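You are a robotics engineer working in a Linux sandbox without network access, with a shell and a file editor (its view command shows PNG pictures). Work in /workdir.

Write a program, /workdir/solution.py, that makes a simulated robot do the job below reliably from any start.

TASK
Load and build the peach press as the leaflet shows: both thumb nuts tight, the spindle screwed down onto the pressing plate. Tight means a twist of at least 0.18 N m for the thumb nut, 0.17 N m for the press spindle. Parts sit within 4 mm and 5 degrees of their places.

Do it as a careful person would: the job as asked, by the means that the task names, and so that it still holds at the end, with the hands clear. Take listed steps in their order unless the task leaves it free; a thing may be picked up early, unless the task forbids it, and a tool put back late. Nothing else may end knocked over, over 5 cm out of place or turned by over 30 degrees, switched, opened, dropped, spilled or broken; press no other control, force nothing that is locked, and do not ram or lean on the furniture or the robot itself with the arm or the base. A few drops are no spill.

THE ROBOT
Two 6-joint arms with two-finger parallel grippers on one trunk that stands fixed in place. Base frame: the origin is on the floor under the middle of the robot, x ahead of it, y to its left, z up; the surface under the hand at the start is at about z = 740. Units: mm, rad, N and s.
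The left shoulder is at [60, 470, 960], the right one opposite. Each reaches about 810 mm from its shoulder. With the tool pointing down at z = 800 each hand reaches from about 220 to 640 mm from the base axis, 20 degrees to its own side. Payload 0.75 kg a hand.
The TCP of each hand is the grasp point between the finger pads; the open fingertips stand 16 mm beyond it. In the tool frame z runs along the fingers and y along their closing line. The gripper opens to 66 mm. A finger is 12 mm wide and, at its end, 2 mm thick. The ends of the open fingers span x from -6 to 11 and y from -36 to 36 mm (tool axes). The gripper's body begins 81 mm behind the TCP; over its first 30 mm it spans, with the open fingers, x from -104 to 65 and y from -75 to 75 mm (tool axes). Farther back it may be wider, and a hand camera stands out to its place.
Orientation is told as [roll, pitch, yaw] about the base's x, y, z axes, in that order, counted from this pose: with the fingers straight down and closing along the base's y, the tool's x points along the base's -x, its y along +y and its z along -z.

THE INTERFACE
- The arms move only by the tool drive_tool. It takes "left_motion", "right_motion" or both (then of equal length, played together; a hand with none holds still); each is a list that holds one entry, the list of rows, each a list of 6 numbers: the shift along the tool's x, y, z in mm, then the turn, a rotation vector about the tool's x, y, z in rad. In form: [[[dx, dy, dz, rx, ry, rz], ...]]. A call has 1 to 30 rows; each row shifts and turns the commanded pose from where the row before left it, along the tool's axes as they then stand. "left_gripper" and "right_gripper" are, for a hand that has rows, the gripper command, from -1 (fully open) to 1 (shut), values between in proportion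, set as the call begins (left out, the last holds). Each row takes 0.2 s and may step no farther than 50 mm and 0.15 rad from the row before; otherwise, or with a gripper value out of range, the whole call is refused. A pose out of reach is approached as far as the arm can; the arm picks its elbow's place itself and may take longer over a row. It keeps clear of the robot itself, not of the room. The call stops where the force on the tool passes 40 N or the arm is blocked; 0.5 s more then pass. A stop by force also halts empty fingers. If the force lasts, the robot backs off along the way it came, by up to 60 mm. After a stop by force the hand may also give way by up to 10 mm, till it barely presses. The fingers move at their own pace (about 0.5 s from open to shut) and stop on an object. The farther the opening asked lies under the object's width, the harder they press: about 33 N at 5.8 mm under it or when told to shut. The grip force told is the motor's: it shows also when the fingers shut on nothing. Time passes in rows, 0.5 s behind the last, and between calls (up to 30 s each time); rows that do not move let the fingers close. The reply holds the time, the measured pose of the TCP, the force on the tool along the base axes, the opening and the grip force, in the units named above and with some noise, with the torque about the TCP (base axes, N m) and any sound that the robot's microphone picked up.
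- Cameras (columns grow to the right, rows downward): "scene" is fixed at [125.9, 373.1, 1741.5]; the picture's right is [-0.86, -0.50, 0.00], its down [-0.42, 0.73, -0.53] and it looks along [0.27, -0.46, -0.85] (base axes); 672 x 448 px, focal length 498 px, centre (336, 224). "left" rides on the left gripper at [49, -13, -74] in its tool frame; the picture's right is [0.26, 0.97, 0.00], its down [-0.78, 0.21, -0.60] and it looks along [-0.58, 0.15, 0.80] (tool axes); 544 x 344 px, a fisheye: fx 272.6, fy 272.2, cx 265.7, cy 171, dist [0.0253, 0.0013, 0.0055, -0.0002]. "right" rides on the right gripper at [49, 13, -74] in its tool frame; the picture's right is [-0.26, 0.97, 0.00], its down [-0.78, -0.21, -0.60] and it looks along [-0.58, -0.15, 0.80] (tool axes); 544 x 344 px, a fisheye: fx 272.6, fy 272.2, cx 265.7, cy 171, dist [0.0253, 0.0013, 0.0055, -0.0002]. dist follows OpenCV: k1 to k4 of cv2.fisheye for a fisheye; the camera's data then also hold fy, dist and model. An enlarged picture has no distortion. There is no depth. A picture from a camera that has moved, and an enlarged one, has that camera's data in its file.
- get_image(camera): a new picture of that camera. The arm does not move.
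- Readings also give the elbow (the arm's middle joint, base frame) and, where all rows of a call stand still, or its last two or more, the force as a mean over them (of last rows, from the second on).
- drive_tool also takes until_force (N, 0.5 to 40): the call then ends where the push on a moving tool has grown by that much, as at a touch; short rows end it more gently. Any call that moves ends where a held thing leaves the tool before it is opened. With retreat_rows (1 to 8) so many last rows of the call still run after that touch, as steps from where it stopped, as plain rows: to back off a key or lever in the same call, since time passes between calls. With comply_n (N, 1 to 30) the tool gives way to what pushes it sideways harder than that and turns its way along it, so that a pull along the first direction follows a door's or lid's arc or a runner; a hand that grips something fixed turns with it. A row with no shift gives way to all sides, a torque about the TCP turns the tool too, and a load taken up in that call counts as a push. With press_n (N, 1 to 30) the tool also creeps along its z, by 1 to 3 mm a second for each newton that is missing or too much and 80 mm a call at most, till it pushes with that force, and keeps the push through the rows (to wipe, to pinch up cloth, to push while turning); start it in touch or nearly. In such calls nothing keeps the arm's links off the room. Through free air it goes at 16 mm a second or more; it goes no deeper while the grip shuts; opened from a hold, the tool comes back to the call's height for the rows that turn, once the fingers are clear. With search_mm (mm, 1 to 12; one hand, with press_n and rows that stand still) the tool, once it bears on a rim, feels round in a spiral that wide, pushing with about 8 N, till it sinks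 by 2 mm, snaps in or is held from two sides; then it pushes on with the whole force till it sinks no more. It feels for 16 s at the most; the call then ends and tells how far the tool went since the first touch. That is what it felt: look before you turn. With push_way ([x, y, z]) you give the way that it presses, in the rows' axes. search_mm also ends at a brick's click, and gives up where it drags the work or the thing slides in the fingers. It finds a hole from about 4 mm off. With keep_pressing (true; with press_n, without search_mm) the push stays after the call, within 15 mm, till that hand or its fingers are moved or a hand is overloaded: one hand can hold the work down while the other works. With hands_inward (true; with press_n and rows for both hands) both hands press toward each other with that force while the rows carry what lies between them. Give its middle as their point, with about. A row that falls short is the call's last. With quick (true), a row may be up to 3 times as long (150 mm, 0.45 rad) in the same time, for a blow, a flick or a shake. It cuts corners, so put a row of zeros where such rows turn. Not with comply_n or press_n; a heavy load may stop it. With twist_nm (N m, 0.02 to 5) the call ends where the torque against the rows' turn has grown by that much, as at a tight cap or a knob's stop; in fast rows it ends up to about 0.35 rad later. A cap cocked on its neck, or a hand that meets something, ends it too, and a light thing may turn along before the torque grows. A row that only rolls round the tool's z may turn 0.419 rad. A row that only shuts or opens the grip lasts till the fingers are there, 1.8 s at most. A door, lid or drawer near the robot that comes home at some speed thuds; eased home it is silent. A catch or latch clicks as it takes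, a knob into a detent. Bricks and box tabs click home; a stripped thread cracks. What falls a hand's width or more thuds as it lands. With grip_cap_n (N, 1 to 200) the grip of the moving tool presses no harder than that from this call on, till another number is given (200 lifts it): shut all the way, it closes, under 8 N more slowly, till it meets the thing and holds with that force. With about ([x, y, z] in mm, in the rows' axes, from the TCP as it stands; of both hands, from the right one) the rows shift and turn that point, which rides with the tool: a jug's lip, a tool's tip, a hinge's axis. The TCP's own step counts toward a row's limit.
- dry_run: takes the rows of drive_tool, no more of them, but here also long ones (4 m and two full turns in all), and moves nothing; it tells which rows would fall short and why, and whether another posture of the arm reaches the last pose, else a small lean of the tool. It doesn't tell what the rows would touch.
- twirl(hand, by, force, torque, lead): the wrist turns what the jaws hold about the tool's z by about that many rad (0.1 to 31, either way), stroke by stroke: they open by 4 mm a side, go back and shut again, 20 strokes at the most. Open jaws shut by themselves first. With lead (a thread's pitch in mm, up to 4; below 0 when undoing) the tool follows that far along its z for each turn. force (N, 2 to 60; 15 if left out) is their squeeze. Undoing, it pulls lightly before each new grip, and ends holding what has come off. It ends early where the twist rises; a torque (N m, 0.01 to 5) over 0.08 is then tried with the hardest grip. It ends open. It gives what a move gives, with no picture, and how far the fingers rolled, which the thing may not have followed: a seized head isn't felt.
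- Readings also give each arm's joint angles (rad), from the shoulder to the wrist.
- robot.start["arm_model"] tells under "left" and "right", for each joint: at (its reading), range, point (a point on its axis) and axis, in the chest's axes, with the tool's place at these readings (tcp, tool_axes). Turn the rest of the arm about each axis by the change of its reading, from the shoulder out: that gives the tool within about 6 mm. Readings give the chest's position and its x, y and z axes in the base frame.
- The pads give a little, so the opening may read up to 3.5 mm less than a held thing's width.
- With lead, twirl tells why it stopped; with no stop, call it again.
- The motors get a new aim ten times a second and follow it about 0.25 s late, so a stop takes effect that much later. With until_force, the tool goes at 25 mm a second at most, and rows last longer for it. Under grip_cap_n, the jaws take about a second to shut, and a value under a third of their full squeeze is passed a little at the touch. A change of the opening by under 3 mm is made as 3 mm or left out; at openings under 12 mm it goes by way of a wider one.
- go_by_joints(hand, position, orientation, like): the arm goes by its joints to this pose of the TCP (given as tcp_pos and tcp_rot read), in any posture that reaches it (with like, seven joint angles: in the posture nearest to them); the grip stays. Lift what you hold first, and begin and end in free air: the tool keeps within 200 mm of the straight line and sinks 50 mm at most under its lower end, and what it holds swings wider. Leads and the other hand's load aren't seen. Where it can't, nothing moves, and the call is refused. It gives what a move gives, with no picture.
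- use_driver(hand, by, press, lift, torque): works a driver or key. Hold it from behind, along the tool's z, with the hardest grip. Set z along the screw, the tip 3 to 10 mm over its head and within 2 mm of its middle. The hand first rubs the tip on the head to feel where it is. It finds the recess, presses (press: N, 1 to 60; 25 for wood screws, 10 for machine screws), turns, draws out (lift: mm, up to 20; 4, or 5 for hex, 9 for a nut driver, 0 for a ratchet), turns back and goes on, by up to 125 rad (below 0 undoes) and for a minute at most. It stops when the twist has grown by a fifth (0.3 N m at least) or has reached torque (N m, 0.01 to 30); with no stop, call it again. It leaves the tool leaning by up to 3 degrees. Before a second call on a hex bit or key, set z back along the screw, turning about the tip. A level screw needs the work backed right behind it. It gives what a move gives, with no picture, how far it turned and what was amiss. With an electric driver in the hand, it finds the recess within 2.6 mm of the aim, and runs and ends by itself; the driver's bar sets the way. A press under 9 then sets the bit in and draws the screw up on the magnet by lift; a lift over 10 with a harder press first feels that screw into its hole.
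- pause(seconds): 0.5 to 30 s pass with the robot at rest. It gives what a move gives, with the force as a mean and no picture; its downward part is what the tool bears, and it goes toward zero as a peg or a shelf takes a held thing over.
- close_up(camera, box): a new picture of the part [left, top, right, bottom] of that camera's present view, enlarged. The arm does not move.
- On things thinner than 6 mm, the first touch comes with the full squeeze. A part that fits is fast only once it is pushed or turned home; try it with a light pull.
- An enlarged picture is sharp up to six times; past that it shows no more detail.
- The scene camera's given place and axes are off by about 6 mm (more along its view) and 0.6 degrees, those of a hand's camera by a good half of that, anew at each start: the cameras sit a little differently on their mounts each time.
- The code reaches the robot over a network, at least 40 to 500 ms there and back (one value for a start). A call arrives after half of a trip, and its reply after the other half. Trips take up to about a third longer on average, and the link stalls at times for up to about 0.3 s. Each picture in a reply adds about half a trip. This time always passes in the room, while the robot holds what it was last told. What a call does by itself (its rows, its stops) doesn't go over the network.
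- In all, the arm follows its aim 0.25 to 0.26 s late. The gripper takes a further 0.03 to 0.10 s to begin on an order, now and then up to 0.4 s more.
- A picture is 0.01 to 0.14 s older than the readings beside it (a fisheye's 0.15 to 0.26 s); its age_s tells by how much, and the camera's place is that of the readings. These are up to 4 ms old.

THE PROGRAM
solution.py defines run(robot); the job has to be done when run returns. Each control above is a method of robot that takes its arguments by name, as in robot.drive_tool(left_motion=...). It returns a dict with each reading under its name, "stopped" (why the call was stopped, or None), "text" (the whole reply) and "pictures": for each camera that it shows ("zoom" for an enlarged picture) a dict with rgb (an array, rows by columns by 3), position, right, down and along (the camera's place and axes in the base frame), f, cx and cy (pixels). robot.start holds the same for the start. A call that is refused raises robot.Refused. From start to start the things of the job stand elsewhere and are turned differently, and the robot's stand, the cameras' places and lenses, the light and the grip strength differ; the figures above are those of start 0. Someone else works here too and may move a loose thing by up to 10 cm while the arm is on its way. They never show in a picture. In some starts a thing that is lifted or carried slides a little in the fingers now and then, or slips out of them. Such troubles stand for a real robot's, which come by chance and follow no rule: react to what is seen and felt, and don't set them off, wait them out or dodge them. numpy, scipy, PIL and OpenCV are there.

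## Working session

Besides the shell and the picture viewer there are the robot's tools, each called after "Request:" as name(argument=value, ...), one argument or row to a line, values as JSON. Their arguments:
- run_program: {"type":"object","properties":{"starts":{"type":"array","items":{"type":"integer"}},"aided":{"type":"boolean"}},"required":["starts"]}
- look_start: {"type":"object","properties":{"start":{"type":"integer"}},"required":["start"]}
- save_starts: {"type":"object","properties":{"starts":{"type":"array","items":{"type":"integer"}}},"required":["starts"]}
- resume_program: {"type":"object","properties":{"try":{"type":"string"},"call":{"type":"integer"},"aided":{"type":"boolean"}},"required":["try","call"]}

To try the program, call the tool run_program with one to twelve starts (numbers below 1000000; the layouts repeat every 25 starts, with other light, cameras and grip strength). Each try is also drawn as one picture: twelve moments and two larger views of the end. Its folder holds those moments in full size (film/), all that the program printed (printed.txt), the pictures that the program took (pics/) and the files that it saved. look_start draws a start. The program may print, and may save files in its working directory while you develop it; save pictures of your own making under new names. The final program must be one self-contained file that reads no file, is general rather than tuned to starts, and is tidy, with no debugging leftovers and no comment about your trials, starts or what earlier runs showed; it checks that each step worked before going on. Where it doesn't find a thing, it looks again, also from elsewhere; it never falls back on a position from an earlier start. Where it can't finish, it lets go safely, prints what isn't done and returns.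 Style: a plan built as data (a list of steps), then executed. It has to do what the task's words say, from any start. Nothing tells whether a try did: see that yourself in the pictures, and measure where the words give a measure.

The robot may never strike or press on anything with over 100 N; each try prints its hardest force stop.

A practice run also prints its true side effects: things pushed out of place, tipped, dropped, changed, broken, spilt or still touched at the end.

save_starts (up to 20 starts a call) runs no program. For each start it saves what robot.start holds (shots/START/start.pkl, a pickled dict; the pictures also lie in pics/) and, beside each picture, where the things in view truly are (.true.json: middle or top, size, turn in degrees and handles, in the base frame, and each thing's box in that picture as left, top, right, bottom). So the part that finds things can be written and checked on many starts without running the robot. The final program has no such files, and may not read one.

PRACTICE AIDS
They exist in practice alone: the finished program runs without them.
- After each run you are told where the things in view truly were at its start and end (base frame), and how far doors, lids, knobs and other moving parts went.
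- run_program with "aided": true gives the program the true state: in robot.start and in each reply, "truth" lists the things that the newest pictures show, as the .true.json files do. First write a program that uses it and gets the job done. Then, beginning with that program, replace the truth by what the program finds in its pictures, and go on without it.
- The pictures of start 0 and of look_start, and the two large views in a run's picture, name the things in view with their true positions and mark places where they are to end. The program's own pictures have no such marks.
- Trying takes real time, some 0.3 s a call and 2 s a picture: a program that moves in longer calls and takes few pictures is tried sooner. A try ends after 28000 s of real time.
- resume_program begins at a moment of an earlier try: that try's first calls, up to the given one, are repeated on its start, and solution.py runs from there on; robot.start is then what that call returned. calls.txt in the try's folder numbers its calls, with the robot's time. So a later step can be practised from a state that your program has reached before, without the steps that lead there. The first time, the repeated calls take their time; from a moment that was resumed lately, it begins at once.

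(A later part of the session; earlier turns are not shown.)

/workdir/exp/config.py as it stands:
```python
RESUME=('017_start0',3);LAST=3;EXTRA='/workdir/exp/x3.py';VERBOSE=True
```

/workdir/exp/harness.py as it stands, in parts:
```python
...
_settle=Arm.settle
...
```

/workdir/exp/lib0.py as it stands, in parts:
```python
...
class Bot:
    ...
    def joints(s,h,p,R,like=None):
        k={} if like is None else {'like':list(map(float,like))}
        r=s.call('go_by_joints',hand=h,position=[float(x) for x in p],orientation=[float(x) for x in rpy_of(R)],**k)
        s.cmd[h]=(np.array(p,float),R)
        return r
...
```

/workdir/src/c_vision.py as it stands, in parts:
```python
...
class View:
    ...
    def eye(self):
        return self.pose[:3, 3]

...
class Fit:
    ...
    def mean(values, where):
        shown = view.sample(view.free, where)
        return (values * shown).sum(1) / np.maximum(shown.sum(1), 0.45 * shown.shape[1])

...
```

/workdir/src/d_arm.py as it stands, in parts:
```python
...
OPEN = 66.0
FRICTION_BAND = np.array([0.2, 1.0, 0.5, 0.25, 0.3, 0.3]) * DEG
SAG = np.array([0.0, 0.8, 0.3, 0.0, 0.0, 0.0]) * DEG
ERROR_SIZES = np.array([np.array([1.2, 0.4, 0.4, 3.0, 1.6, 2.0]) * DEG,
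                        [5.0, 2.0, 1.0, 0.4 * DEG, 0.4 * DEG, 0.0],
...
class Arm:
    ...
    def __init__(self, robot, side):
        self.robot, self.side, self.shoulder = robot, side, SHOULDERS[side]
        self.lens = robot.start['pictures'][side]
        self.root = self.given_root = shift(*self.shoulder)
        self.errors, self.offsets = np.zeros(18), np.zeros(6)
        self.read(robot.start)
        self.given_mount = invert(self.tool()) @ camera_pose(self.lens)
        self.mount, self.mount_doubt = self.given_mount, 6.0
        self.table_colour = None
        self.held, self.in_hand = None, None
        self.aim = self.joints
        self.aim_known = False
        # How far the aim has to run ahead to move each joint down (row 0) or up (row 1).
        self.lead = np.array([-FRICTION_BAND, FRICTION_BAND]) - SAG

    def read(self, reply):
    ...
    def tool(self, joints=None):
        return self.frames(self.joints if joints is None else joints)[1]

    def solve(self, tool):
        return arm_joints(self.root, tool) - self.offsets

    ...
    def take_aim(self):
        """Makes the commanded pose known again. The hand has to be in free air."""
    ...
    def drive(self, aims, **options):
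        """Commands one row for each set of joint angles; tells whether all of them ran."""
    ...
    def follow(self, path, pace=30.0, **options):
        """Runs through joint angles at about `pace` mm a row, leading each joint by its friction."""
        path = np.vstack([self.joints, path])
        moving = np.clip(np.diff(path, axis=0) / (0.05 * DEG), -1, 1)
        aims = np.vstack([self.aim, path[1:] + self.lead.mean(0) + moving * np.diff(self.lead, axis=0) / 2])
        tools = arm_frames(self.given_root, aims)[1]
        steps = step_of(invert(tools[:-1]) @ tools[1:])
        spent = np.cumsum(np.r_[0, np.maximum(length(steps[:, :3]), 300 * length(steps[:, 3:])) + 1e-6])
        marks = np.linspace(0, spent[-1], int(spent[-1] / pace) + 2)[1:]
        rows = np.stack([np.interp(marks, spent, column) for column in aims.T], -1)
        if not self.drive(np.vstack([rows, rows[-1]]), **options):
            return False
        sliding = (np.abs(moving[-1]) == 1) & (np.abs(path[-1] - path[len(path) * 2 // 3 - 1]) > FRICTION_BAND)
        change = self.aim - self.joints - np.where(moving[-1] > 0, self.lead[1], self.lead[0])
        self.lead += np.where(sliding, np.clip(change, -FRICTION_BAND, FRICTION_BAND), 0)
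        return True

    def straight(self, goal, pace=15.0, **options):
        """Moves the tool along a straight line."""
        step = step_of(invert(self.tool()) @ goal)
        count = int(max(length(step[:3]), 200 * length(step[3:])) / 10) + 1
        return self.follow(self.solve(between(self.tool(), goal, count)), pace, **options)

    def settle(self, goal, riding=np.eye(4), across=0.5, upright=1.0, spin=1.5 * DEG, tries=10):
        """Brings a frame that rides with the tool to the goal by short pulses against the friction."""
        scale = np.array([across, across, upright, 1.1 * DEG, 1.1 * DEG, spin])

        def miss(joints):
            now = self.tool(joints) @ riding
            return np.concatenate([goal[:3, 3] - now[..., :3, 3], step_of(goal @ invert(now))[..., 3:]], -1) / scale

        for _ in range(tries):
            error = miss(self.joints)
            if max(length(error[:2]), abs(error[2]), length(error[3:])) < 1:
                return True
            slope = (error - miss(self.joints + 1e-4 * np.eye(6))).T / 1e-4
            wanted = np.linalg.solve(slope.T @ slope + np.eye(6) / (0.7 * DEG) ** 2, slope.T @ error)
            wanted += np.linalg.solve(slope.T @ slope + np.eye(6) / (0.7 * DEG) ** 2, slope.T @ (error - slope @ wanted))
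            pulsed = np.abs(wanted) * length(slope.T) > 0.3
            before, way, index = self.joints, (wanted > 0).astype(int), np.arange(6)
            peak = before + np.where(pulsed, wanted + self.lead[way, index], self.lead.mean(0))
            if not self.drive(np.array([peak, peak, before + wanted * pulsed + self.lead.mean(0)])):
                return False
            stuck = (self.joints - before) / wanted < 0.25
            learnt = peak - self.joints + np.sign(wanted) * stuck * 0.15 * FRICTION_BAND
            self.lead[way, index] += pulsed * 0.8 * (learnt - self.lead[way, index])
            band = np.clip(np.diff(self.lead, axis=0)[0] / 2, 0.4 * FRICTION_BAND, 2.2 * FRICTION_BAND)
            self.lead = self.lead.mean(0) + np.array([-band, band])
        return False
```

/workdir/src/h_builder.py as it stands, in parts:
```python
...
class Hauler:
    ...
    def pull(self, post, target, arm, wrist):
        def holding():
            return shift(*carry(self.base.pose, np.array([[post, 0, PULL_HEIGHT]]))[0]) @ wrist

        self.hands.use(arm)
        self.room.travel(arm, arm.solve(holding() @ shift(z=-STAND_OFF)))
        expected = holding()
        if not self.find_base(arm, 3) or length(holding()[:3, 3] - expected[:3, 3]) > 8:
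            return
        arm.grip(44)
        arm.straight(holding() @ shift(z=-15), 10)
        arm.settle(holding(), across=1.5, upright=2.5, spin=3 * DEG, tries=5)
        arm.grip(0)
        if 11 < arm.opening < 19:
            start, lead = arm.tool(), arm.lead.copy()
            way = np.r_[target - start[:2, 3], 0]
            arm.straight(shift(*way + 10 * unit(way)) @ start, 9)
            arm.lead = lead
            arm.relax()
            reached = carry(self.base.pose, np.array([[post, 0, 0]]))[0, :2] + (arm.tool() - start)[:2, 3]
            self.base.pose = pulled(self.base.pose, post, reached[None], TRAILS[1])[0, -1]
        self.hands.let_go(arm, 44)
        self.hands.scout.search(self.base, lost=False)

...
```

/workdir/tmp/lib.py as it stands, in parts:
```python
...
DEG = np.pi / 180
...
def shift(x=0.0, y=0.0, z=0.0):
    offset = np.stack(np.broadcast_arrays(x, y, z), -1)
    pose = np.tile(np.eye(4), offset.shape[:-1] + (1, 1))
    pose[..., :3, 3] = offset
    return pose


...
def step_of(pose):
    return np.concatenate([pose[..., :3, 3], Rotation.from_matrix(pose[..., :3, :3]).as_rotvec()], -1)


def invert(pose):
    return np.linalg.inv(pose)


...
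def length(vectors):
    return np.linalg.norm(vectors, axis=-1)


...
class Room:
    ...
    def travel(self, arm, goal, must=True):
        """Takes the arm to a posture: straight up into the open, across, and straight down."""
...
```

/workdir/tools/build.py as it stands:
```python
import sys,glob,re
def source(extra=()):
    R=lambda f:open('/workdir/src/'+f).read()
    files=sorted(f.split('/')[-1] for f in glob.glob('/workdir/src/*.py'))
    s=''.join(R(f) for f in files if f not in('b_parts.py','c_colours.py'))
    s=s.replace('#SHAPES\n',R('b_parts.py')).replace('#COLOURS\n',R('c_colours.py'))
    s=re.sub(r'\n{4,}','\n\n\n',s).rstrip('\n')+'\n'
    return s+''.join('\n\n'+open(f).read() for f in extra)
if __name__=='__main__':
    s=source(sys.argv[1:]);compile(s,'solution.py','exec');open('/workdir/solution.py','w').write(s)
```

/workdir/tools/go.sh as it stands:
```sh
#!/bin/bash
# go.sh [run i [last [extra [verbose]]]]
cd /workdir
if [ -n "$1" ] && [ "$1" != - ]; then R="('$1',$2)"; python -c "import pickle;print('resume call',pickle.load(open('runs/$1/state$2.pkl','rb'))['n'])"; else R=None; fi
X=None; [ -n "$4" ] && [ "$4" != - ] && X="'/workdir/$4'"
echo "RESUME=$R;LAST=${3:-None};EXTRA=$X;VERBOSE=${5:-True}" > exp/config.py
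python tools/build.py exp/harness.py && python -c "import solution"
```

View /workdir/tmp/m.png

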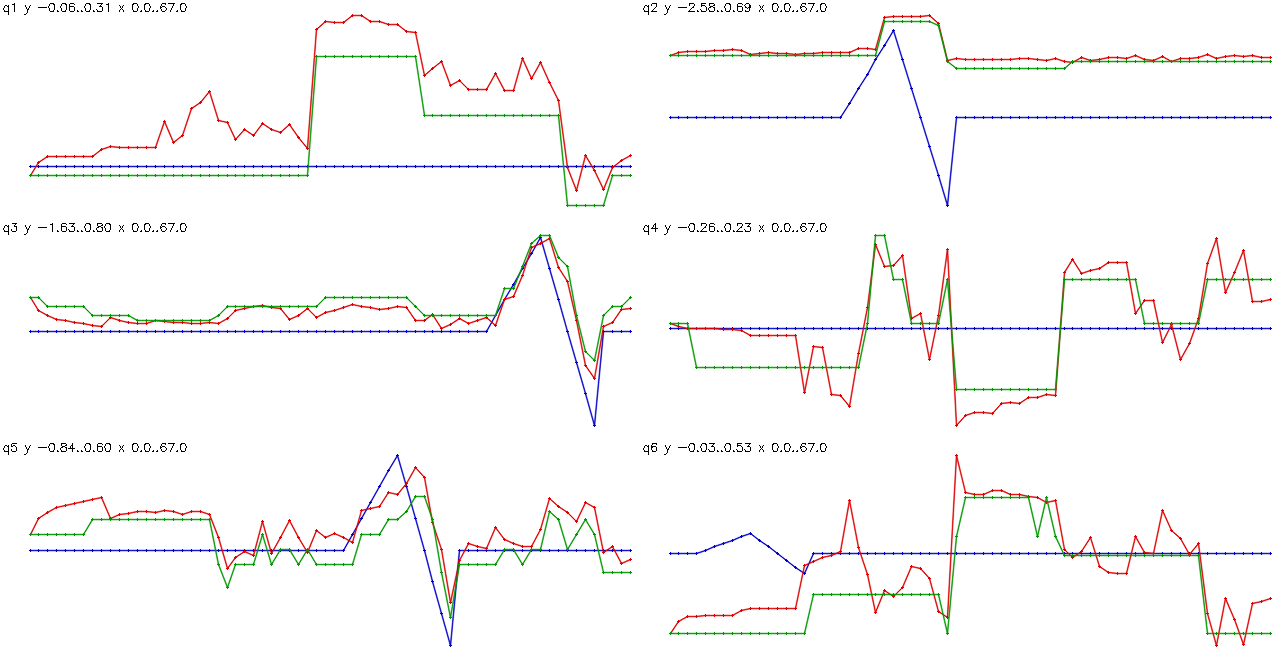

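```bash
cd /workdir
cat > exp/x4.py <<'EOF'
def step(self,goal,mode):
    scale=np.array([.5,.5,1,1.2*DEG,1.2*DEG,3*DEG])
    def miss(joints):
        now=self.tool(joints)
        return np.concatenate([goal[:3,3]-now[...,:3,3],step_of(goal@invert(now))[...,3:]],-1)/scale
    error=miss(self.joints);slope=(error-miss(self.joints+1e-4*np.eye(6))).T/1e-4
    for frozen in (True,False):
        S=slope*[1,0 if frozen else 1,1,1,1,1]
        wanted=np.linalg.solve(S.T@S+np.eye(6)/(2.5*DEG)**2,S.T@error)
        if length(error-S@wanted)<0.9:break
    before=self.joints;way=(wanted>0).astype(int);idx=np.arange(6);mid=self.lead.mean(0);edge=self.lead[way,idx]
    moving=np.abs(wanted)*length(slope.T)>0.3
    if mode=='B':
        peak=before+np.where(moving,wanted+edge,mid);last=before+wanted*moving+mid
    else:
        k={'C':1.0,'D':0.0,'E':0.5}[mode]
        now=self.aim-before
        # backlash: take up a share of the slack on the side we move to
        slack=np.where(wanted>0,np.maximum(edge-now,0),np.minimum(edge-now,0))
        last=self.aim+np.where(moving,wanted+k*slack,0)
        last[1]=before[1]+wanted[1]+mid[1];peak=last.copy()
        if not frozen:peak[1]=before[1]+wanted[1]+edge[1]
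    rows=[peak,peak,last] if mode=='B' or not frozen else [last]
    if not frozen:rows=[(self.aim+peak)/2]+rows
    self.drive(np.array(rows))
    if mode=='B' or not frozen:
        m=moving if mode=='B' else idx==1
        stuck=(self.joints-before)/np.where(wanted==0,1,wanted)<0.25
        learnt=peak-self.joints+np.sign(wanted)*stuck*0.15*FRICTION_BAND
        self.lead[way,idx]+=m*0.5*(learnt-self.lead[way,idx])
        band=np.clip(np.diff(self.lead,axis=0)[0]/2,0.4*FRICTION_BAND,2.2*FRICTION_BAND);self.lead=self.lead.mean(0)+np.array([-band,band])
    return frozen
arm=job.arms[0];OUT=[];np.set_printoptions(precision=2)
for q in ([0.0,0.45,1.5,0.04,1.0,0.08],[-0.1,1.0,0.85,0.04,0.6,0.08]):
    job.room.travel(arm,np.array(q));T0=arm.tool(np.array(q))
    for mode in 'ABCDE':
        rs=np.random.default_rng(1);R=[];nq=0
        for k in range(4):
            goal=shift(*rs.normal(size=3)*5)@T0
            arm.straight(shift(z=25)@goal,12);arm.straight(shift(z=4)@goal,8);E=[]
            for i in range(7):
                now=arm.tool();E.append(np.r_[length((now-goal)[:2,3]),abs(now-goal)[2,3],length(step_of(goal@invert(now))[3:5])/DEG])
                if i==6:break
                if mode=='A':_settle(arm,goal,across=.3,upright=.6,tries=1)
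                else:nq+=not step(arm,goal,mode)
            R.append(E)
        R=np.sqrt((np.array(R)**2).mean(0));print(mode,nq,'xy',R[:,0],'z',R[:,1],'t',R[[0,3,6],2],flush=True)
    print(arm.lead/DEG)
EOF
tools/go.sh 017_start0 3 3 exp/x4.py
```

```text
resume call 191
```

Request:
resume_program(
  try="017_start0",
  call=191,
  aided=true,
)

```text
start 0: the program ran to its end; ended at 730 s after 320 calls; force stops 0; side effects: none; picture: runs/033_start0/film.png
truly, at the start (base frame, mm): press base middle [418.0, -176.0, 811.0], turned 6.0 degrees; juice pan middle [427.0, 89.0, 753.0], turned -103.0 degrees; drain plate middle [681.0, 151.0, 764.0], turned -122.0 degrees; press sleeve middle [486.0, 281.0, 773.0], turned 105.0 degrees; peach ring middle [375.0, -426.0, 752.0], turned -87.0 degrees; divider plate middle [725.0, 224.0, 762.0], turned -122.0 degrees; peach ring middle [379.0, -502.0, 752.0], turned -87.0 degrees; pressing plate middle [636.0, 79.0, 779.0], turned -122.0 degrees; cross bar middle [523.0, -391.0, 752.0], turned 16.0 degrees; thumb nut middle [508.0, -296.0, 748.0], turned 1.0 degrees; press spindle middle [729.0, -533.0, 756.0], turned 26.0 degrees; fruit dish middle [377.0, -464.0, 744.0], turned -87.0 degrees; spindle rest middle [593.0, -490.0, 760.0], turned -95.0 degrees; plate board middle [681.0, 151.0, 750.0], turned -122.0 degrees
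truly, at the end (base frame, mm): press base middle [418.0, -176.0, 811.0], turned 6.0 degrees; juice pan middle [418.0, -177.0, 765.0], turned -67.0 degrees; drain plate middle [681.0, 151.0, 764.0], turned -122.0 degrees; press sleeve middle [486.0, 281.0, 773.0], turned 105.0 degrees; peach ring middle [375.0, -426.0, 752.0], turned -87.0 degrees; divider plate middle [725.0, 224.0, 762.0], turned -122.0 degrees; peach ring middle [379.0, -502.0, 752.0], turned -87.0 degrees; pressing plate middle [636.0, 79.0, 779.0], turned -122.0 degrees; cross bar middle [523.0, -391.0, 752.0], turned 16.0 degrees; thumb nut middle [657.0, -182.0, 748.0], turned 39.0 degrees; thumb nut middle [508.0, -296.0, 748.0], turned 1.0 degrees; press spindle middle [729.0, -533.0, 756.0], turned 26.0 degrees; fruit dish middle [377.0, -464.0, 744.0], turned -87.0 degrees; plate board middle [681.0, 151.0, 750.0], turned -122.0 degrees; spindle rest middle [593.0, -490.0, 760.0], turned -95.0 degrees; leaflet middle [817.0, -213.0, 873.0], turned -91.0 degrees
[191 0s 0] == end
A 0 xy [2.7  1.52 0.53 1.69 0.84 0.74 1.1 ] z [3.29 1.91 2.58 2.14 1.37 1.66 1.38] t [0.38 0.59 0.41]
B 0 xy [1.15 1.57 0.93 0.7  1.74 1.49 1.09] z [3.7  2.1  0.73 0.66 1.75 0.98 0.53] t [0.38 0.47 0.73]
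C 0 xy [1.4  0.79 1.2  1.19 1.07 1.61 1.54] z [0.72 1.3  1.25 1.77 0.17 1.29 2.04] t [0.37 0.36 0.34]
D 0 xy [1.39 1.15 0.85 1.41 0.88 1.08 1.11] z [3.13 0.5  1.27 1.41 0.57 0.36 0.31] t [0.47 0.59 0.55]
E 0 xy [1.71 0.82 0.86 0.89 1.09 0.65 0.94] z [3.55 0.98 0.85 0.35 0.59 0.46 0.5 ] t [0.08 0.31 0.52]
[[-0.28 -2.29 -1.48  0.01  0.14 -0.41]
 [ 0.01  0.02 -0.44  0.22  0.66  0.19]]
A 0 xy [3.3  2.18 1.81 1.79 1.77 3.47 1.02] z [3.92 6.89 4.07 2.82 2.92 6.84 2.43] t [0.85 0.57 0.89]
B 0 xy [2.37 0.99 1.15 1.17 1.9  1.88 1.3 ] z [3.58 1.9  2.49 1.8  3.15 3.58 1.9 ] t [0.58 0.74 0.67]
C 1 xy [2.34 3.33 1.76 3.6  1.9  3.34 4.68] z [2.49 4.04 3.21 8.31 3.78 4.91 8.59] t [0.58 1.   1.39]
D 2 xy [1.34 2.29 0.88 0.91 0.94 1.07 0.76] z [6.01 5.2  2.13 2.34 1.42 1.41 1.2 ] t [0.78 0.67 0.42]
E 0 xy [1.65 1.55 0.75 1.15 2.36 2.28 2.71] z [1.22 2.27 1.44 0.98 4.03 4.3  3.66] t [0.56 0.56 1.13]
[[-0.34 -3.27 -2.47  0.03  0.22 -0.95]
 [ 0.03 -0.47 -0.49  0.29  1.39  0.37]]
```

```bash
cd /workdir && python - <<'EOF'
s=open('exp/x4.py').read()
a=s.index("    if mode=='B':");b=s.index("arm=job.arms[0]")
s=s[:a]+'''    gain,size=mode
    last=self.aim+gain*wanted
    last[1]=before[1]+wanted[1]+mid[1] if not frozen else self.aim[1]
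    if not frozen:
        peak=last.copy();peak[1]=before[1]+wanted[1]+edge[1];self.drive(np.array([(self.aim+peak)/2,peak,peak,last]));return False
    d=step_of(invert(self.tool(self.aim))@self.tool(last));n=min(int(max(length(d[:3]),200*length(d[3:]))/size)+1,30)
    self.drive(np.linspace(self.aim,last,n+1)[1:])
    return frozen
'''+s[b:]
s=s.replace("for mode in 'ABCDE'","for mode in ((1,99),(.6,99),(1,.3),(.7,.3),(.7,.1))").replace("arm.straight(shift(z=4)@goal,8);E=[]","arm.straight(shift(z=2)@goal,8);E=[];a=arm.aim.copy();a[1]=arm.joints[1]+arm.lead.mean(0)[1];arm.drive(a[None])")
open('exp/x4.py','w').write(s)
EOF
```

```text
(no output)
```

Request:
resume_program(
  try="017_start0",
  call=191,
  aided=true,
)

```text
start 0: the program ran to its end; ended at 990 s after 362 calls; force stops 0; side effects: none; picture: runs/034_start0/film.png
truly, at the start (base frame, mm): press base middle [418.0, -176.0, 811.0], turned 6.0 degrees; juice pan middle [427.0, 89.0, 753.0], turned -103.0 degrees; drain plate middle [681.0, 151.0, 764.0], turned -122.0 degrees; press sleeve middle [486.0, 281.0, 773.0], turned 105.0 degrees; peach ring middle [375.0, -426.0, 752.0], turned -87.0 degrees; divider plate middle [725.0, 224.0, 762.0], turned -122.0 degrees; peach ring middle [379.0, -502.0, 752.0], turned -87.0 degrees; pressing plate middle [636.0, 79.0, 779.0], turned -122.0 degrees; cross bar middle [523.0, -391.0, 752.0], turned 16.0 degrees; thumb nut middle [508.0, -296.0, 748.0], turned 1.0 degrees; press spindle middle [729.0, -533.0, 756.0], turned 26.0 degrees; fruit dish middle [377.0, -464.0, 744.0], turned -87.0 degrees; spindle rest middle [593.0, -490.0, 760.0], turned -95.0 degrees; plate board middle [681.0, 151.0, 750.0], turned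 -122.0 degrees
truly, at the end (base frame, mm): press base middle [418.0, -176.0, 811.0], turned 6.0 degrees; juice pan middle [418.0, -177.0, 765.0], turned -67.0 degrees; drain plate middle [681.0, 151.0, 764.0], turned -122.0 degrees; press sleeve middle [486.0, 281.0, 773.0], turned 105.0 degrees; peach ring middle [375.0, -426.0, 752.0], turned -87.0 degrees; divider plate middle [725.0, 224.0, 762.0], turned -122.0 degrees; peach ring middle [379.0, -502.0, 752.0], turned -87.0 degrees; pressing plate middle [636.0, 79.0, 779.0], turned -122.0 degrees; cross bar middle [523.0, -391.0, 752.0], turned 16.0 degrees; thumb nut middle [657.0, -182.0, 748.0], turned 39.0 degrees; thumb nut middle [508.0, -296.0, 748.0], turned 1.0 degrees; press spindle middle [729.0, -533.0, 756.0], turned 26.0 degrees; fruit dish middle [377.0, -464.0, 744.0], turned -87.0 degrees; plate board middle [681.0, 151.0, 750.0], turned -122.0 degrees; spindle rest middle [593.0, -490.0, 760.0], turned -95.0 degrees; leaflet middle [817.0, -213.0, 873.0], turned -91.0 degrees
[191 0s 0] == end
(1, 99) 0 xy [2.18 1.43 0.58 0.85 0.81 1.12 1.29] z [2.7  1.5  0.56 0.75 0.76 0.79 1.09] t [0.45 0.52 0.44]
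(0.6, 99) 0 xy [1.69 1.56 1.1  0.68 0.84 0.82 0.67] z [3.1  2.43 1.22 0.76 0.27 0.43 0.56] t [0.26 0.52 0.55]
(1, 0.3) 1 xy [1.37 1.58 1.34 0.72 0.63 1.07 0.57] z [3.69 2.21 0.89 0.76 0.72 0.64 0.39] t [0.45 0.62 0.51]
(0.7, 0.3) 0 xy [2.64 1.7  1.43 0.93 0.97 0.89 1.09] z [2.25 0.89 0.81 0.55 0.59 0.88 1.12] t [0.38 0.42 0.36]
(0.7, 0.1) 2 xy [1.5  2.07 1.41 1.09 1.46 0.86 1.26] z [3.46 4.04 3.06 3.04 1.11 0.55 1.62] t [0.44 0.68 1.  ]
[[-0.17 -2.32 -0.53 -0.23 -0.08 -0.25]
 [ 0.23 -0.32  0.47  0.27  0.52  0.35]]
(1, 99) 7 xy [1.93 1.29 0.94 1.69 0.91 1.2  1.22] z [7.28 2.82 2.98 5.47 3.94 3.84 4.16] t [0.75 0.71 0.47]
(0.6, 99) 1 xy [1.62 1.48 1.68 1.02 1.26 1.34 0.83] z [4.98 2.95 2.35 2.13 1.96 2.16 1.63] t [0.47 0.7  0.73]
(1, 0.3) 1 xy [2.22 1.63 1.18 0.65 0.91 1.12 0.55] z [7.34 2.65 1.74 1.96 2.13 2.06 1.79] t [0.75 0.4  0.37]
(0.7, 0.3) 1 xy [3.07 1.31 1.31 1.29 1.02 0.89 1.15] z [7.94 3.69 3.01 2.51 1.14 1.37 1.69] t [0.75 0.65 0.53]
(0.7, 0.1) 0 xy [2.92 2.46 1.64 2.03 1.22 1.73 1.01] z [4.27 4.38 3.33 2.69 2.79 2.96 1.19] t [0.43 0.85 0.63]
[[-0.47 -4.3   1.6  -0.81 -1.05 -0.14]
 [-0.07 -2.3   2.6  -0.31 -0.45  0.46]]
```

```bash
cd /workdir && cat > exp/x5.py <<'EOF'
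arm=job.arms[0];np.set_printoptions(precision=1)
job.room.travel(arm,np.array([0.0,0.45,1.5,0.04,1.0,0.08]));arm.take_aim()
robot.pause(seconds=5)
for name,row,n in (('y.1',[0,.1,0,0,0,0],15),('y1',[0,1,0,0,0,0],15),('y1 once',[0,1,0,0,0,0],1),('y8',[0,8,0,0,0,0],15),('y8 once',[0,8,0,0,0,0],1),('roll',[0,0,0,0,0,.05],15)):
    arm.read(robot.pause(seconds=1));T=arm.tool();E=[]
    for i in range(8):
        arm.read(robot.drive_tool(left_motion=[[row,[-x for x in row]]*n]));E.append(step_of(invert(T)@arm.tool())*[1,1,1,573,573,573])
    E=np.array(E);print(name,'x',E[:,0],'y',E[:,1],'z',E[:,2],'rx',E[:,3],'rz',E[:,5])
EOF
tools/go.sh 017_start0 3 3 exp/x5.py
```

```text
resume call 191
```

Request:
resume_program(
  try="017_start0",
  call=191,
  aided=true,
)

```text
start 0: the program ran to its end; ended at 531 s after 57 calls; force stops 0; side effects: none; picture: runs/035_start0/film.png
truly, at the start (base frame, mm): press base middle [418.0, -176.0, 811.0], turned 6.0 degrees; juice pan middle [427.0, 89.0, 753.0], turned -103.0 degrees; drain plate middle [681.0, 151.0, 764.0], turned -122.0 degrees; press sleeve middle [486.0, 281.0, 773.0], turned 105.0 degrees; peach ring middle [375.0, -426.0, 752.0], turned -87.0 degrees; divider plate middle [725.0, 224.0, 762.0], turned -122.0 degrees; peach ring middle [379.0, -502.0, 752.0], turned -87.0 degrees; pressing plate middle [636.0, 79.0, 779.0], turned -122.0 degrees; cross bar middle [523.0, -391.0, 752.0], turned 16.0 degrees; thumb nut middle [508.0, -296.0, 748.0], turned 1.0 degrees; press spindle middle [729.0, -533.0, 756.0], turned 26.0 degrees; fruit dish middle [377.0, -464.0, 744.0], turned -87.0 degrees; spindle rest middle [593.0, -490.0, 760.0], turned -95.0 degrees; plate board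 middle [681.0, 151.0, 750.0], turned -122.0 degrees
truly, at the end (base frame, mm): press base middle [418.0, -176.0, 811.0], turned 6.0 degrees; juice pan middle [418.0, -177.0, 765.0], turned -67.0 degrees; drain plate middle [681.0, 151.0, 764.0], turned -122.0 degrees; press sleeve middle [486.0, 281.0, 773.0], turned 105.0 degrees; peach ring middle [375.0, -426.0, 752.0], turned -87.0 degrees; divider plate middle [725.0, 224.0, 762.0], turned -122.0 degrees; peach ring middle [379.0, -502.0, 752.0], turned -87.0 degrees; pressing plate middle [636.0, 79.0, 779.0], turned -122.0 degrees; cross bar middle [523.0, -391.0, 752.0], turned 16.0 degrees; thumb nut middle [657.0, -182.0, 748.0], turned 39.0 degrees; thumb nut middle [508.0, -296.0, 748.0], turned 1.0 degrees; press spindle middle [729.0, -533.0, 756.0], turned 26.0 degrees; fruit dish middle [377.0, -464.0, 744.0], turned -87.0 degrees; spindle rest middle [593.0, -490.0, 760.0], turned -95.0 degrees; plate board middle [681.0, 151.0, 750.0], turned -122.0 degrees; leaflet middle [817.0, -213.0, 873.0], turned -91.0 degrees
[191 0s 0] == end
y.1 x [ 0.  -0.3 -0.3 -0.5 -0.4 -0.3 -0.3 -0.2] y [ 0.2 -0.  -0.  -0.  -0.  -0.3 -0.2 -0.2] z [-0.4 -0.5 -0.3 -0.5 -0.3 -0.3 -0.2 -0.2] rx [0.2 0.3 1.4 1.4 1.4 1.4 1.4 1.4] rz [1.3 1.2 1.2 1.2 1.2 1.2 1.2 1.2]
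y1 x [-0.1 -0.4 -0.4 -0.5 -0.3 -0.3 -0.4 -0.1] y [1.2 1.1 1.1 1.1 1.1 0.8 0.8 0.8] z [-0.4 -0.5 -0.5 -0.5 -0.3 -0.4 -0.3 -0.2] rx [0.  0.1 0.1 0.1 0.  0.  0.  0. ] rz [0.1 0.1 0.1 0.1 0.1 0.1 0.1 0.1]
y1 once x [-0.1 -0.4 -0.3 -0.2 -0.3 -0.2 -0.3 -0.3] y [-0.1 -0.1 -0.1 -0.1 -0.1  0.   0.   0. ] z [-0.1 -0.   0.2  0.1  0.2  0.2  0.2  0.2] rx [0. 0. 0. 0. 0. 0. 0. 0.] rz [ 0.  -0.  -0.  -0.  -0.  -0.1 -0.  -0. ]
y8 x [-0.   0.4  1.3 -0.   0.5  0.6  0.7  0.4] y [ 0.2  1.6  1.8  1.   0.3  2.8  0.7 -0.1] z [0.3 0.7 1.5 0.1 0.7 0.5 1.1 0.7] rx [-1.2 -3.3 -3.4 -3.3 -3.3 -3.3 -3.4 -3.3] rz [-0.1  1.   0.9  1.   1.   1.   0.8  0.9]
y8 once x [ 0.2  0.1 -0.  -0.4 -1.  -1.1 -0.6 -0.4] y [ 0.5 -0.1 -0.2  0.6  0.9  0.9  1.8  1.7] z [-0.  -0.  -0.1 -0.4 -0.7 -0.7 -0.8 -0.6] rx [-0.  -0.   0.   0.   0.6  0.6  0.6  0.1] rz [ 0.1  0.1  0.   0.1 -0.5 -0.5 -0.4  0.2]
roll x [0.6 0.8 0.4 0.9 0.9 0.4 0.1 0.9] y [-0.3 -0.7 -1.1 -0.6 -0.8 -1.6 -1.6 -1.4] z [1.  0.8 0.1 0.3 0.3 0.4 0.1 0.6] rx [0.  0.4 1.7 0.4 0.4 1.6 1.8 0.8] rz [0.3 2.7 2.7 2.8 2.8 2.7 3.3 1.6]
```

```bash
cd /workdir && python - <<'EOF'
s=open('src/d_arm.py').read()
a=s.index("    def settle(")
s=s[:a]+'''    def settle(self, goal, riding=np.eye(4), across=0.5, upright=1.0, spin=2 * DEG, tries=10):
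        """Brings a frame that rides with the tool to the goal, by the lightest joints that can do it."""
        scale = np.array([across, across, upright, 1.2 * DEG, 1.2 * DEG, spin])

        def miss(joints):
            now = self.tool(joints) @ riding
            return np.concatenate([goal[:3, 3] - now[..., :3, 3], step_of(goal @ invert(now))[..., 3:]], -1) / scale

        def size(error):
            return max(length(error[:2]), abs(error[2]), length(error[3:]))

        for _ in range(tries):
            error = miss(self.joints)
            if size(error) < 1 and abs(self.aim - self.joints - self.sag)[1] < FRICTION_BAND[1] / 2:
                return True
            slope = (error - miss(self.joints + 1e-4 * np.eye(6))).T / 1e-4
            for used in FINE_JOINTS:
                part = slope * used
                wanted = np.linalg.solve(part.T @ part + np.eye(6) / (3 * DEG) ** 2, part.T @ error)
                if size(error - part @ wanted) < 0.85:
                    break
            wanted *= min(1, 2 * DEG / np.abs(wanted).max())
            reversing = (wanted * (self.aim - self.joints - self.sag) < 0) & (np.abs(wanted) > 0.05 * DEG)
            aim = self.aim + GAIN * wanted + SLACK * reversing * np.sign(wanted) * FRICTION_BAND
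            before, aim[1] = self.joints[1], self.joints[1] + wanted[1] + self.sag[1]
            pulse = aim + np.sign(wanted) * FRICTION_BAND * (np.arange(6) == 1)
            if not self.drive(np.array([(self.aim + pulse) / 2, pulse, pulse, aim] if used[1] else [aim])):
                return False
            self.sag[1] += used[1] * 0.5 * np.clip(before + wanted[1] - self.joints[1], -DEG, DEG)
        return size(miss(self.joints)) < 1
'''
s=s.replace('''FRICTION_BAND = np.array([0.2, 1.0, 0.5, 0.25, 0.3, 0.3]) * DEG
SAG = np.array([0.0, 0.8, 0.3, 0.0, 0.0, 0.0]) * DEG
''','''FRICTION_BAND = np.array([0.15, 1.1, 0.35, 0.2, 0.2, 0.28]) * DEG
FINE_JOINTS = np.array([[0, 0, 0, 1, 1, 1], [1, 0, 0, 1, 1, 1], [0, 0, 1, 1, 1, 1], [1, 0, 1, 1, 1, 1], [1, 1, 1, 1, 1, 1]])
GAIN, SLACK = 0.8, 0.5
''')
s=s.replace('''        # How far the aim has to run ahead to move each joint down (row 0) or up (row 1).
        self.lead = np.array([-FRICTION_BAND, FRICTION_BAND]) - SAG
''','''        # How far the aim lies from the joints when their friction bears nothing.
        self.sag = np.array([0.0, -1.0, -0.2, 0.0, 0.0, 0.0]) * DEG
''')
s=s.replace("self.lead.mean(0)","self.sag").replace("moving * np.diff(self.lead, axis=0) / 2","moving * FRICTION_BAND")
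s=s.replace('''        change = self.aim - self.joints - np.where(moving[-1] > 0, self.lead[1], self.lead[0])
        self.lead += np.where(sliding, np.clip(change, -FRICTION_BAND, FRICTION_BAND), 0)
''','''        self.sag += sliding * 0.6 * np.clip(path[-1] - self.joints, -0.7 * DEG, 0.7 * DEG)
''')
open('src/d_arm.py','w').write(s)
s=open('src/h_builder.py').read()
s=s.replace("start, lead = arm.tool(), arm.lead.copy()","start, sag = arm.tool(), arm.sag.copy()").replace("arm.lead = lead","arm.sag = sag")
open('src/h_builder.py','w').write(s)
EOF
grep -n lead src/*.py
cat > exp/x4.py <<'EOF'
G=_settle.__globals__
arm=job.arms[0];OUT=[];np.set_printoptions(precision=2)
for q in ([0.0,0.45,1.5,0.04,1.0,0.08],[-0.1,1.0,0.85,0.04,0.6,0.08]):
    job.room.travel(arm,np.array(q));T0=arm.tool(np.array(q))
    for mode in ((1,0),(.7,.5),(1,.5),(.7,1)):
        G['GAIN'],G['SLACK']=mode
        rs=np.random.default_rng(1);R=[];D=[];S=[]
        for k in range(6):
            goal=shift(*rs.normal(size=3)*5)@T0
            arm.straight(shift(z=25)@goal,12);arm.straight(shift(z=2)@goal,8);n=robot.n;S.append((arm.tool()-goal)[2,3]-2)
            _settle(arm,goal,across=.4,upright=1,tries=12);R.append(robot.n-n)
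            t=arm.tool();arm.read(robot.pause(seconds=1));D.append(length((arm.tool()-t)[:3,3]))
        print(mode,R,'drift',np.round(D,1),'z0',np.round(S,0),flush=True)
    print(arm.sag/DEG)
EOF
tools/go.sh 017_start0 3 3 exp/x4.py
```

```text
src/d_arm.py:133:        """Runs through joint angles at about `pace` mm a row, leading each joint by its friction."""
resume call 191
```

Request:
resume_program(
  try="017_start0",
  call=191,
  aided=true,
)

```text
start 0: the program ran to its end; ended at 935 s after 511 calls; force stops 0; side effects: none; picture: runs/036_start0/film.png
truly, at the start (base frame, mm): press base middle [418.0, -176.0, 811.0], turned 6.0 degrees; juice pan middle [427.0, 89.0, 753.0], turned -103.0 degrees; drain plate middle [681.0, 151.0, 764.0], turned -122.0 degrees; press sleeve middle [486.0, 281.0, 773.0], turned 105.0 degrees; peach ring middle [375.0, -426.0, 752.0], turned -87.0 degrees; divider plate middle [725.0, 224.0, 762.0], turned -122.0 degrees; peach ring middle [379.0, -502.0, 752.0], turned -87.0 degrees; pressing plate middle [636.0, 79.0, 779.0], turned -122.0 degrees; cross bar middle [523.0, -391.0, 752.0], turned 16.0 degrees; thumb nut middle [508.0, -296.0, 748.0], turned 1.0 degrees; press spindle middle [729.0, -533.0, 756.0], turned 26.0 degrees; fruit dish middle [377.0, -464.0, 744.0], turned -87.0 degrees; spindle rest middle [593.0, -490.0, 760.0], turned -95.0 degrees; plate board middle [681.0, 151.0, 750.0], turned -122.0 degrees
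truly, at the end (base frame, mm): press base middle [418.0, -176.0, 811.0], turned 6.0 degrees; juice pan middle [418.0, -177.0, 765.0], turned -67.0 degrees; drain plate middle [681.0, 151.0, 764.0], turned -122.0 degrees; press sleeve middle [486.0, 281.0, 773.0], turned 105.0 degrees; peach ring middle [375.0, -426.0, 752.0], turned -87.0 degrees; divider plate middle [725.0, 224.0, 762.0], turned -122.0 degrees; peach ring middle [379.0, -502.0, 752.0], turned -87.0 degrees; pressing plate middle [636.0, 79.0, 779.0], turned -122.0 degrees; cross bar middle [523.0, -391.0, 752.0], turned 16.0 degrees; thumb nut middle [657.0, -182.0, 748.0], turned 39.0 degrees; thumb nut middle [508.0, -296.0, 748.0], turned 1.0 degrees; press spindle middle [729.0, -533.0, 756.0], turned 26.0 degrees; fruit dish middle [377.0, -464.0, 744.0], turned -87.0 degrees; plate board middle [681.0, 151.0, 750.0], turned -122.0 degrees; spindle rest middle [593.0, -490.0, 760.0], turned -95.0 degrees; leaflet middle [817.0, -213.0, 873.0], turned -91.0 degrees
[191 0s 0] == end
(1, 0) [12, 9, 10, 3, 3, 4] drift [0.6 0.5 0.4 0.8 0.1 0.7] z0 [-3. -1.  0.  1.  1. -1.]
(0.7, 0.5) [2, 5, 12, 9, 12, 4] drift [0.3 0.4 0.4 0.2 1.  1.3] z0 [1. 2. 1. 0. 0. 2.]
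(1, 0.5) [8, 6, 5, 6, 2, 12] drift [0.4 0.5 0.9 0.1 1.  0.1] z0 [ 2.  3. -0.  1.  2.  1.]
(0.7, 1) [5, 8, 10, 3, 6, 8] drift [0.1 0.1 0.3 0.8 1.1 0.1] z0 [-1.  1. -0.  1.  0.  0.]
[-0.11 -1.45 -0.02  0.13 -0.21 -0.02]
(1, 0) [12, 2, 12, 12, 7, 12] drift [0.3 0.7 0.4 0.5 0.4 2.1] z0 [-5.  2.  4.  2.  3.  5.]
(0.7, 0.5) [10, 12, 8, 12, 2, 8] drift [0.3 0.1 0.2 0.3 0.1 0.4] z0 [-0.  2.  1.  2.  6.  5.]
(1, 0.5) [12, 12, 2, 12, 3, 12] drift [0.5 1.  0.4 0.6 0.3 2.3] z0 [ 4.  3. -1.  4.  5.  3.]
(0.7, 1) [7, 12, 6, 6, 2, 6] drift [0.2 0.2 0.1 0.2 0.4 0.3] z0 [ 5.  5. -1.  2.  1.  2.]
[ 0.06 -1.9  -0.47  0.17  0.17  0.19]
```

```bash
cd /workdir && ls && wc -l src/*.py
```

```text
exp
pics
runs
shots
solution.py
src
start0
tmp
tools
  137 src/a_geometry.py
   54 src/b_parts.py
  172 src/b_shapes.py
   13 src/c_colours.py
  254 src/c_vision.py
  183 src/d_arm.py
  101 src/e_room.py
  174 src/f_finding.py
   76 src/g_grips.py
  461 src/h_builder.py
  158 src/i_job.py
 1783 total
```

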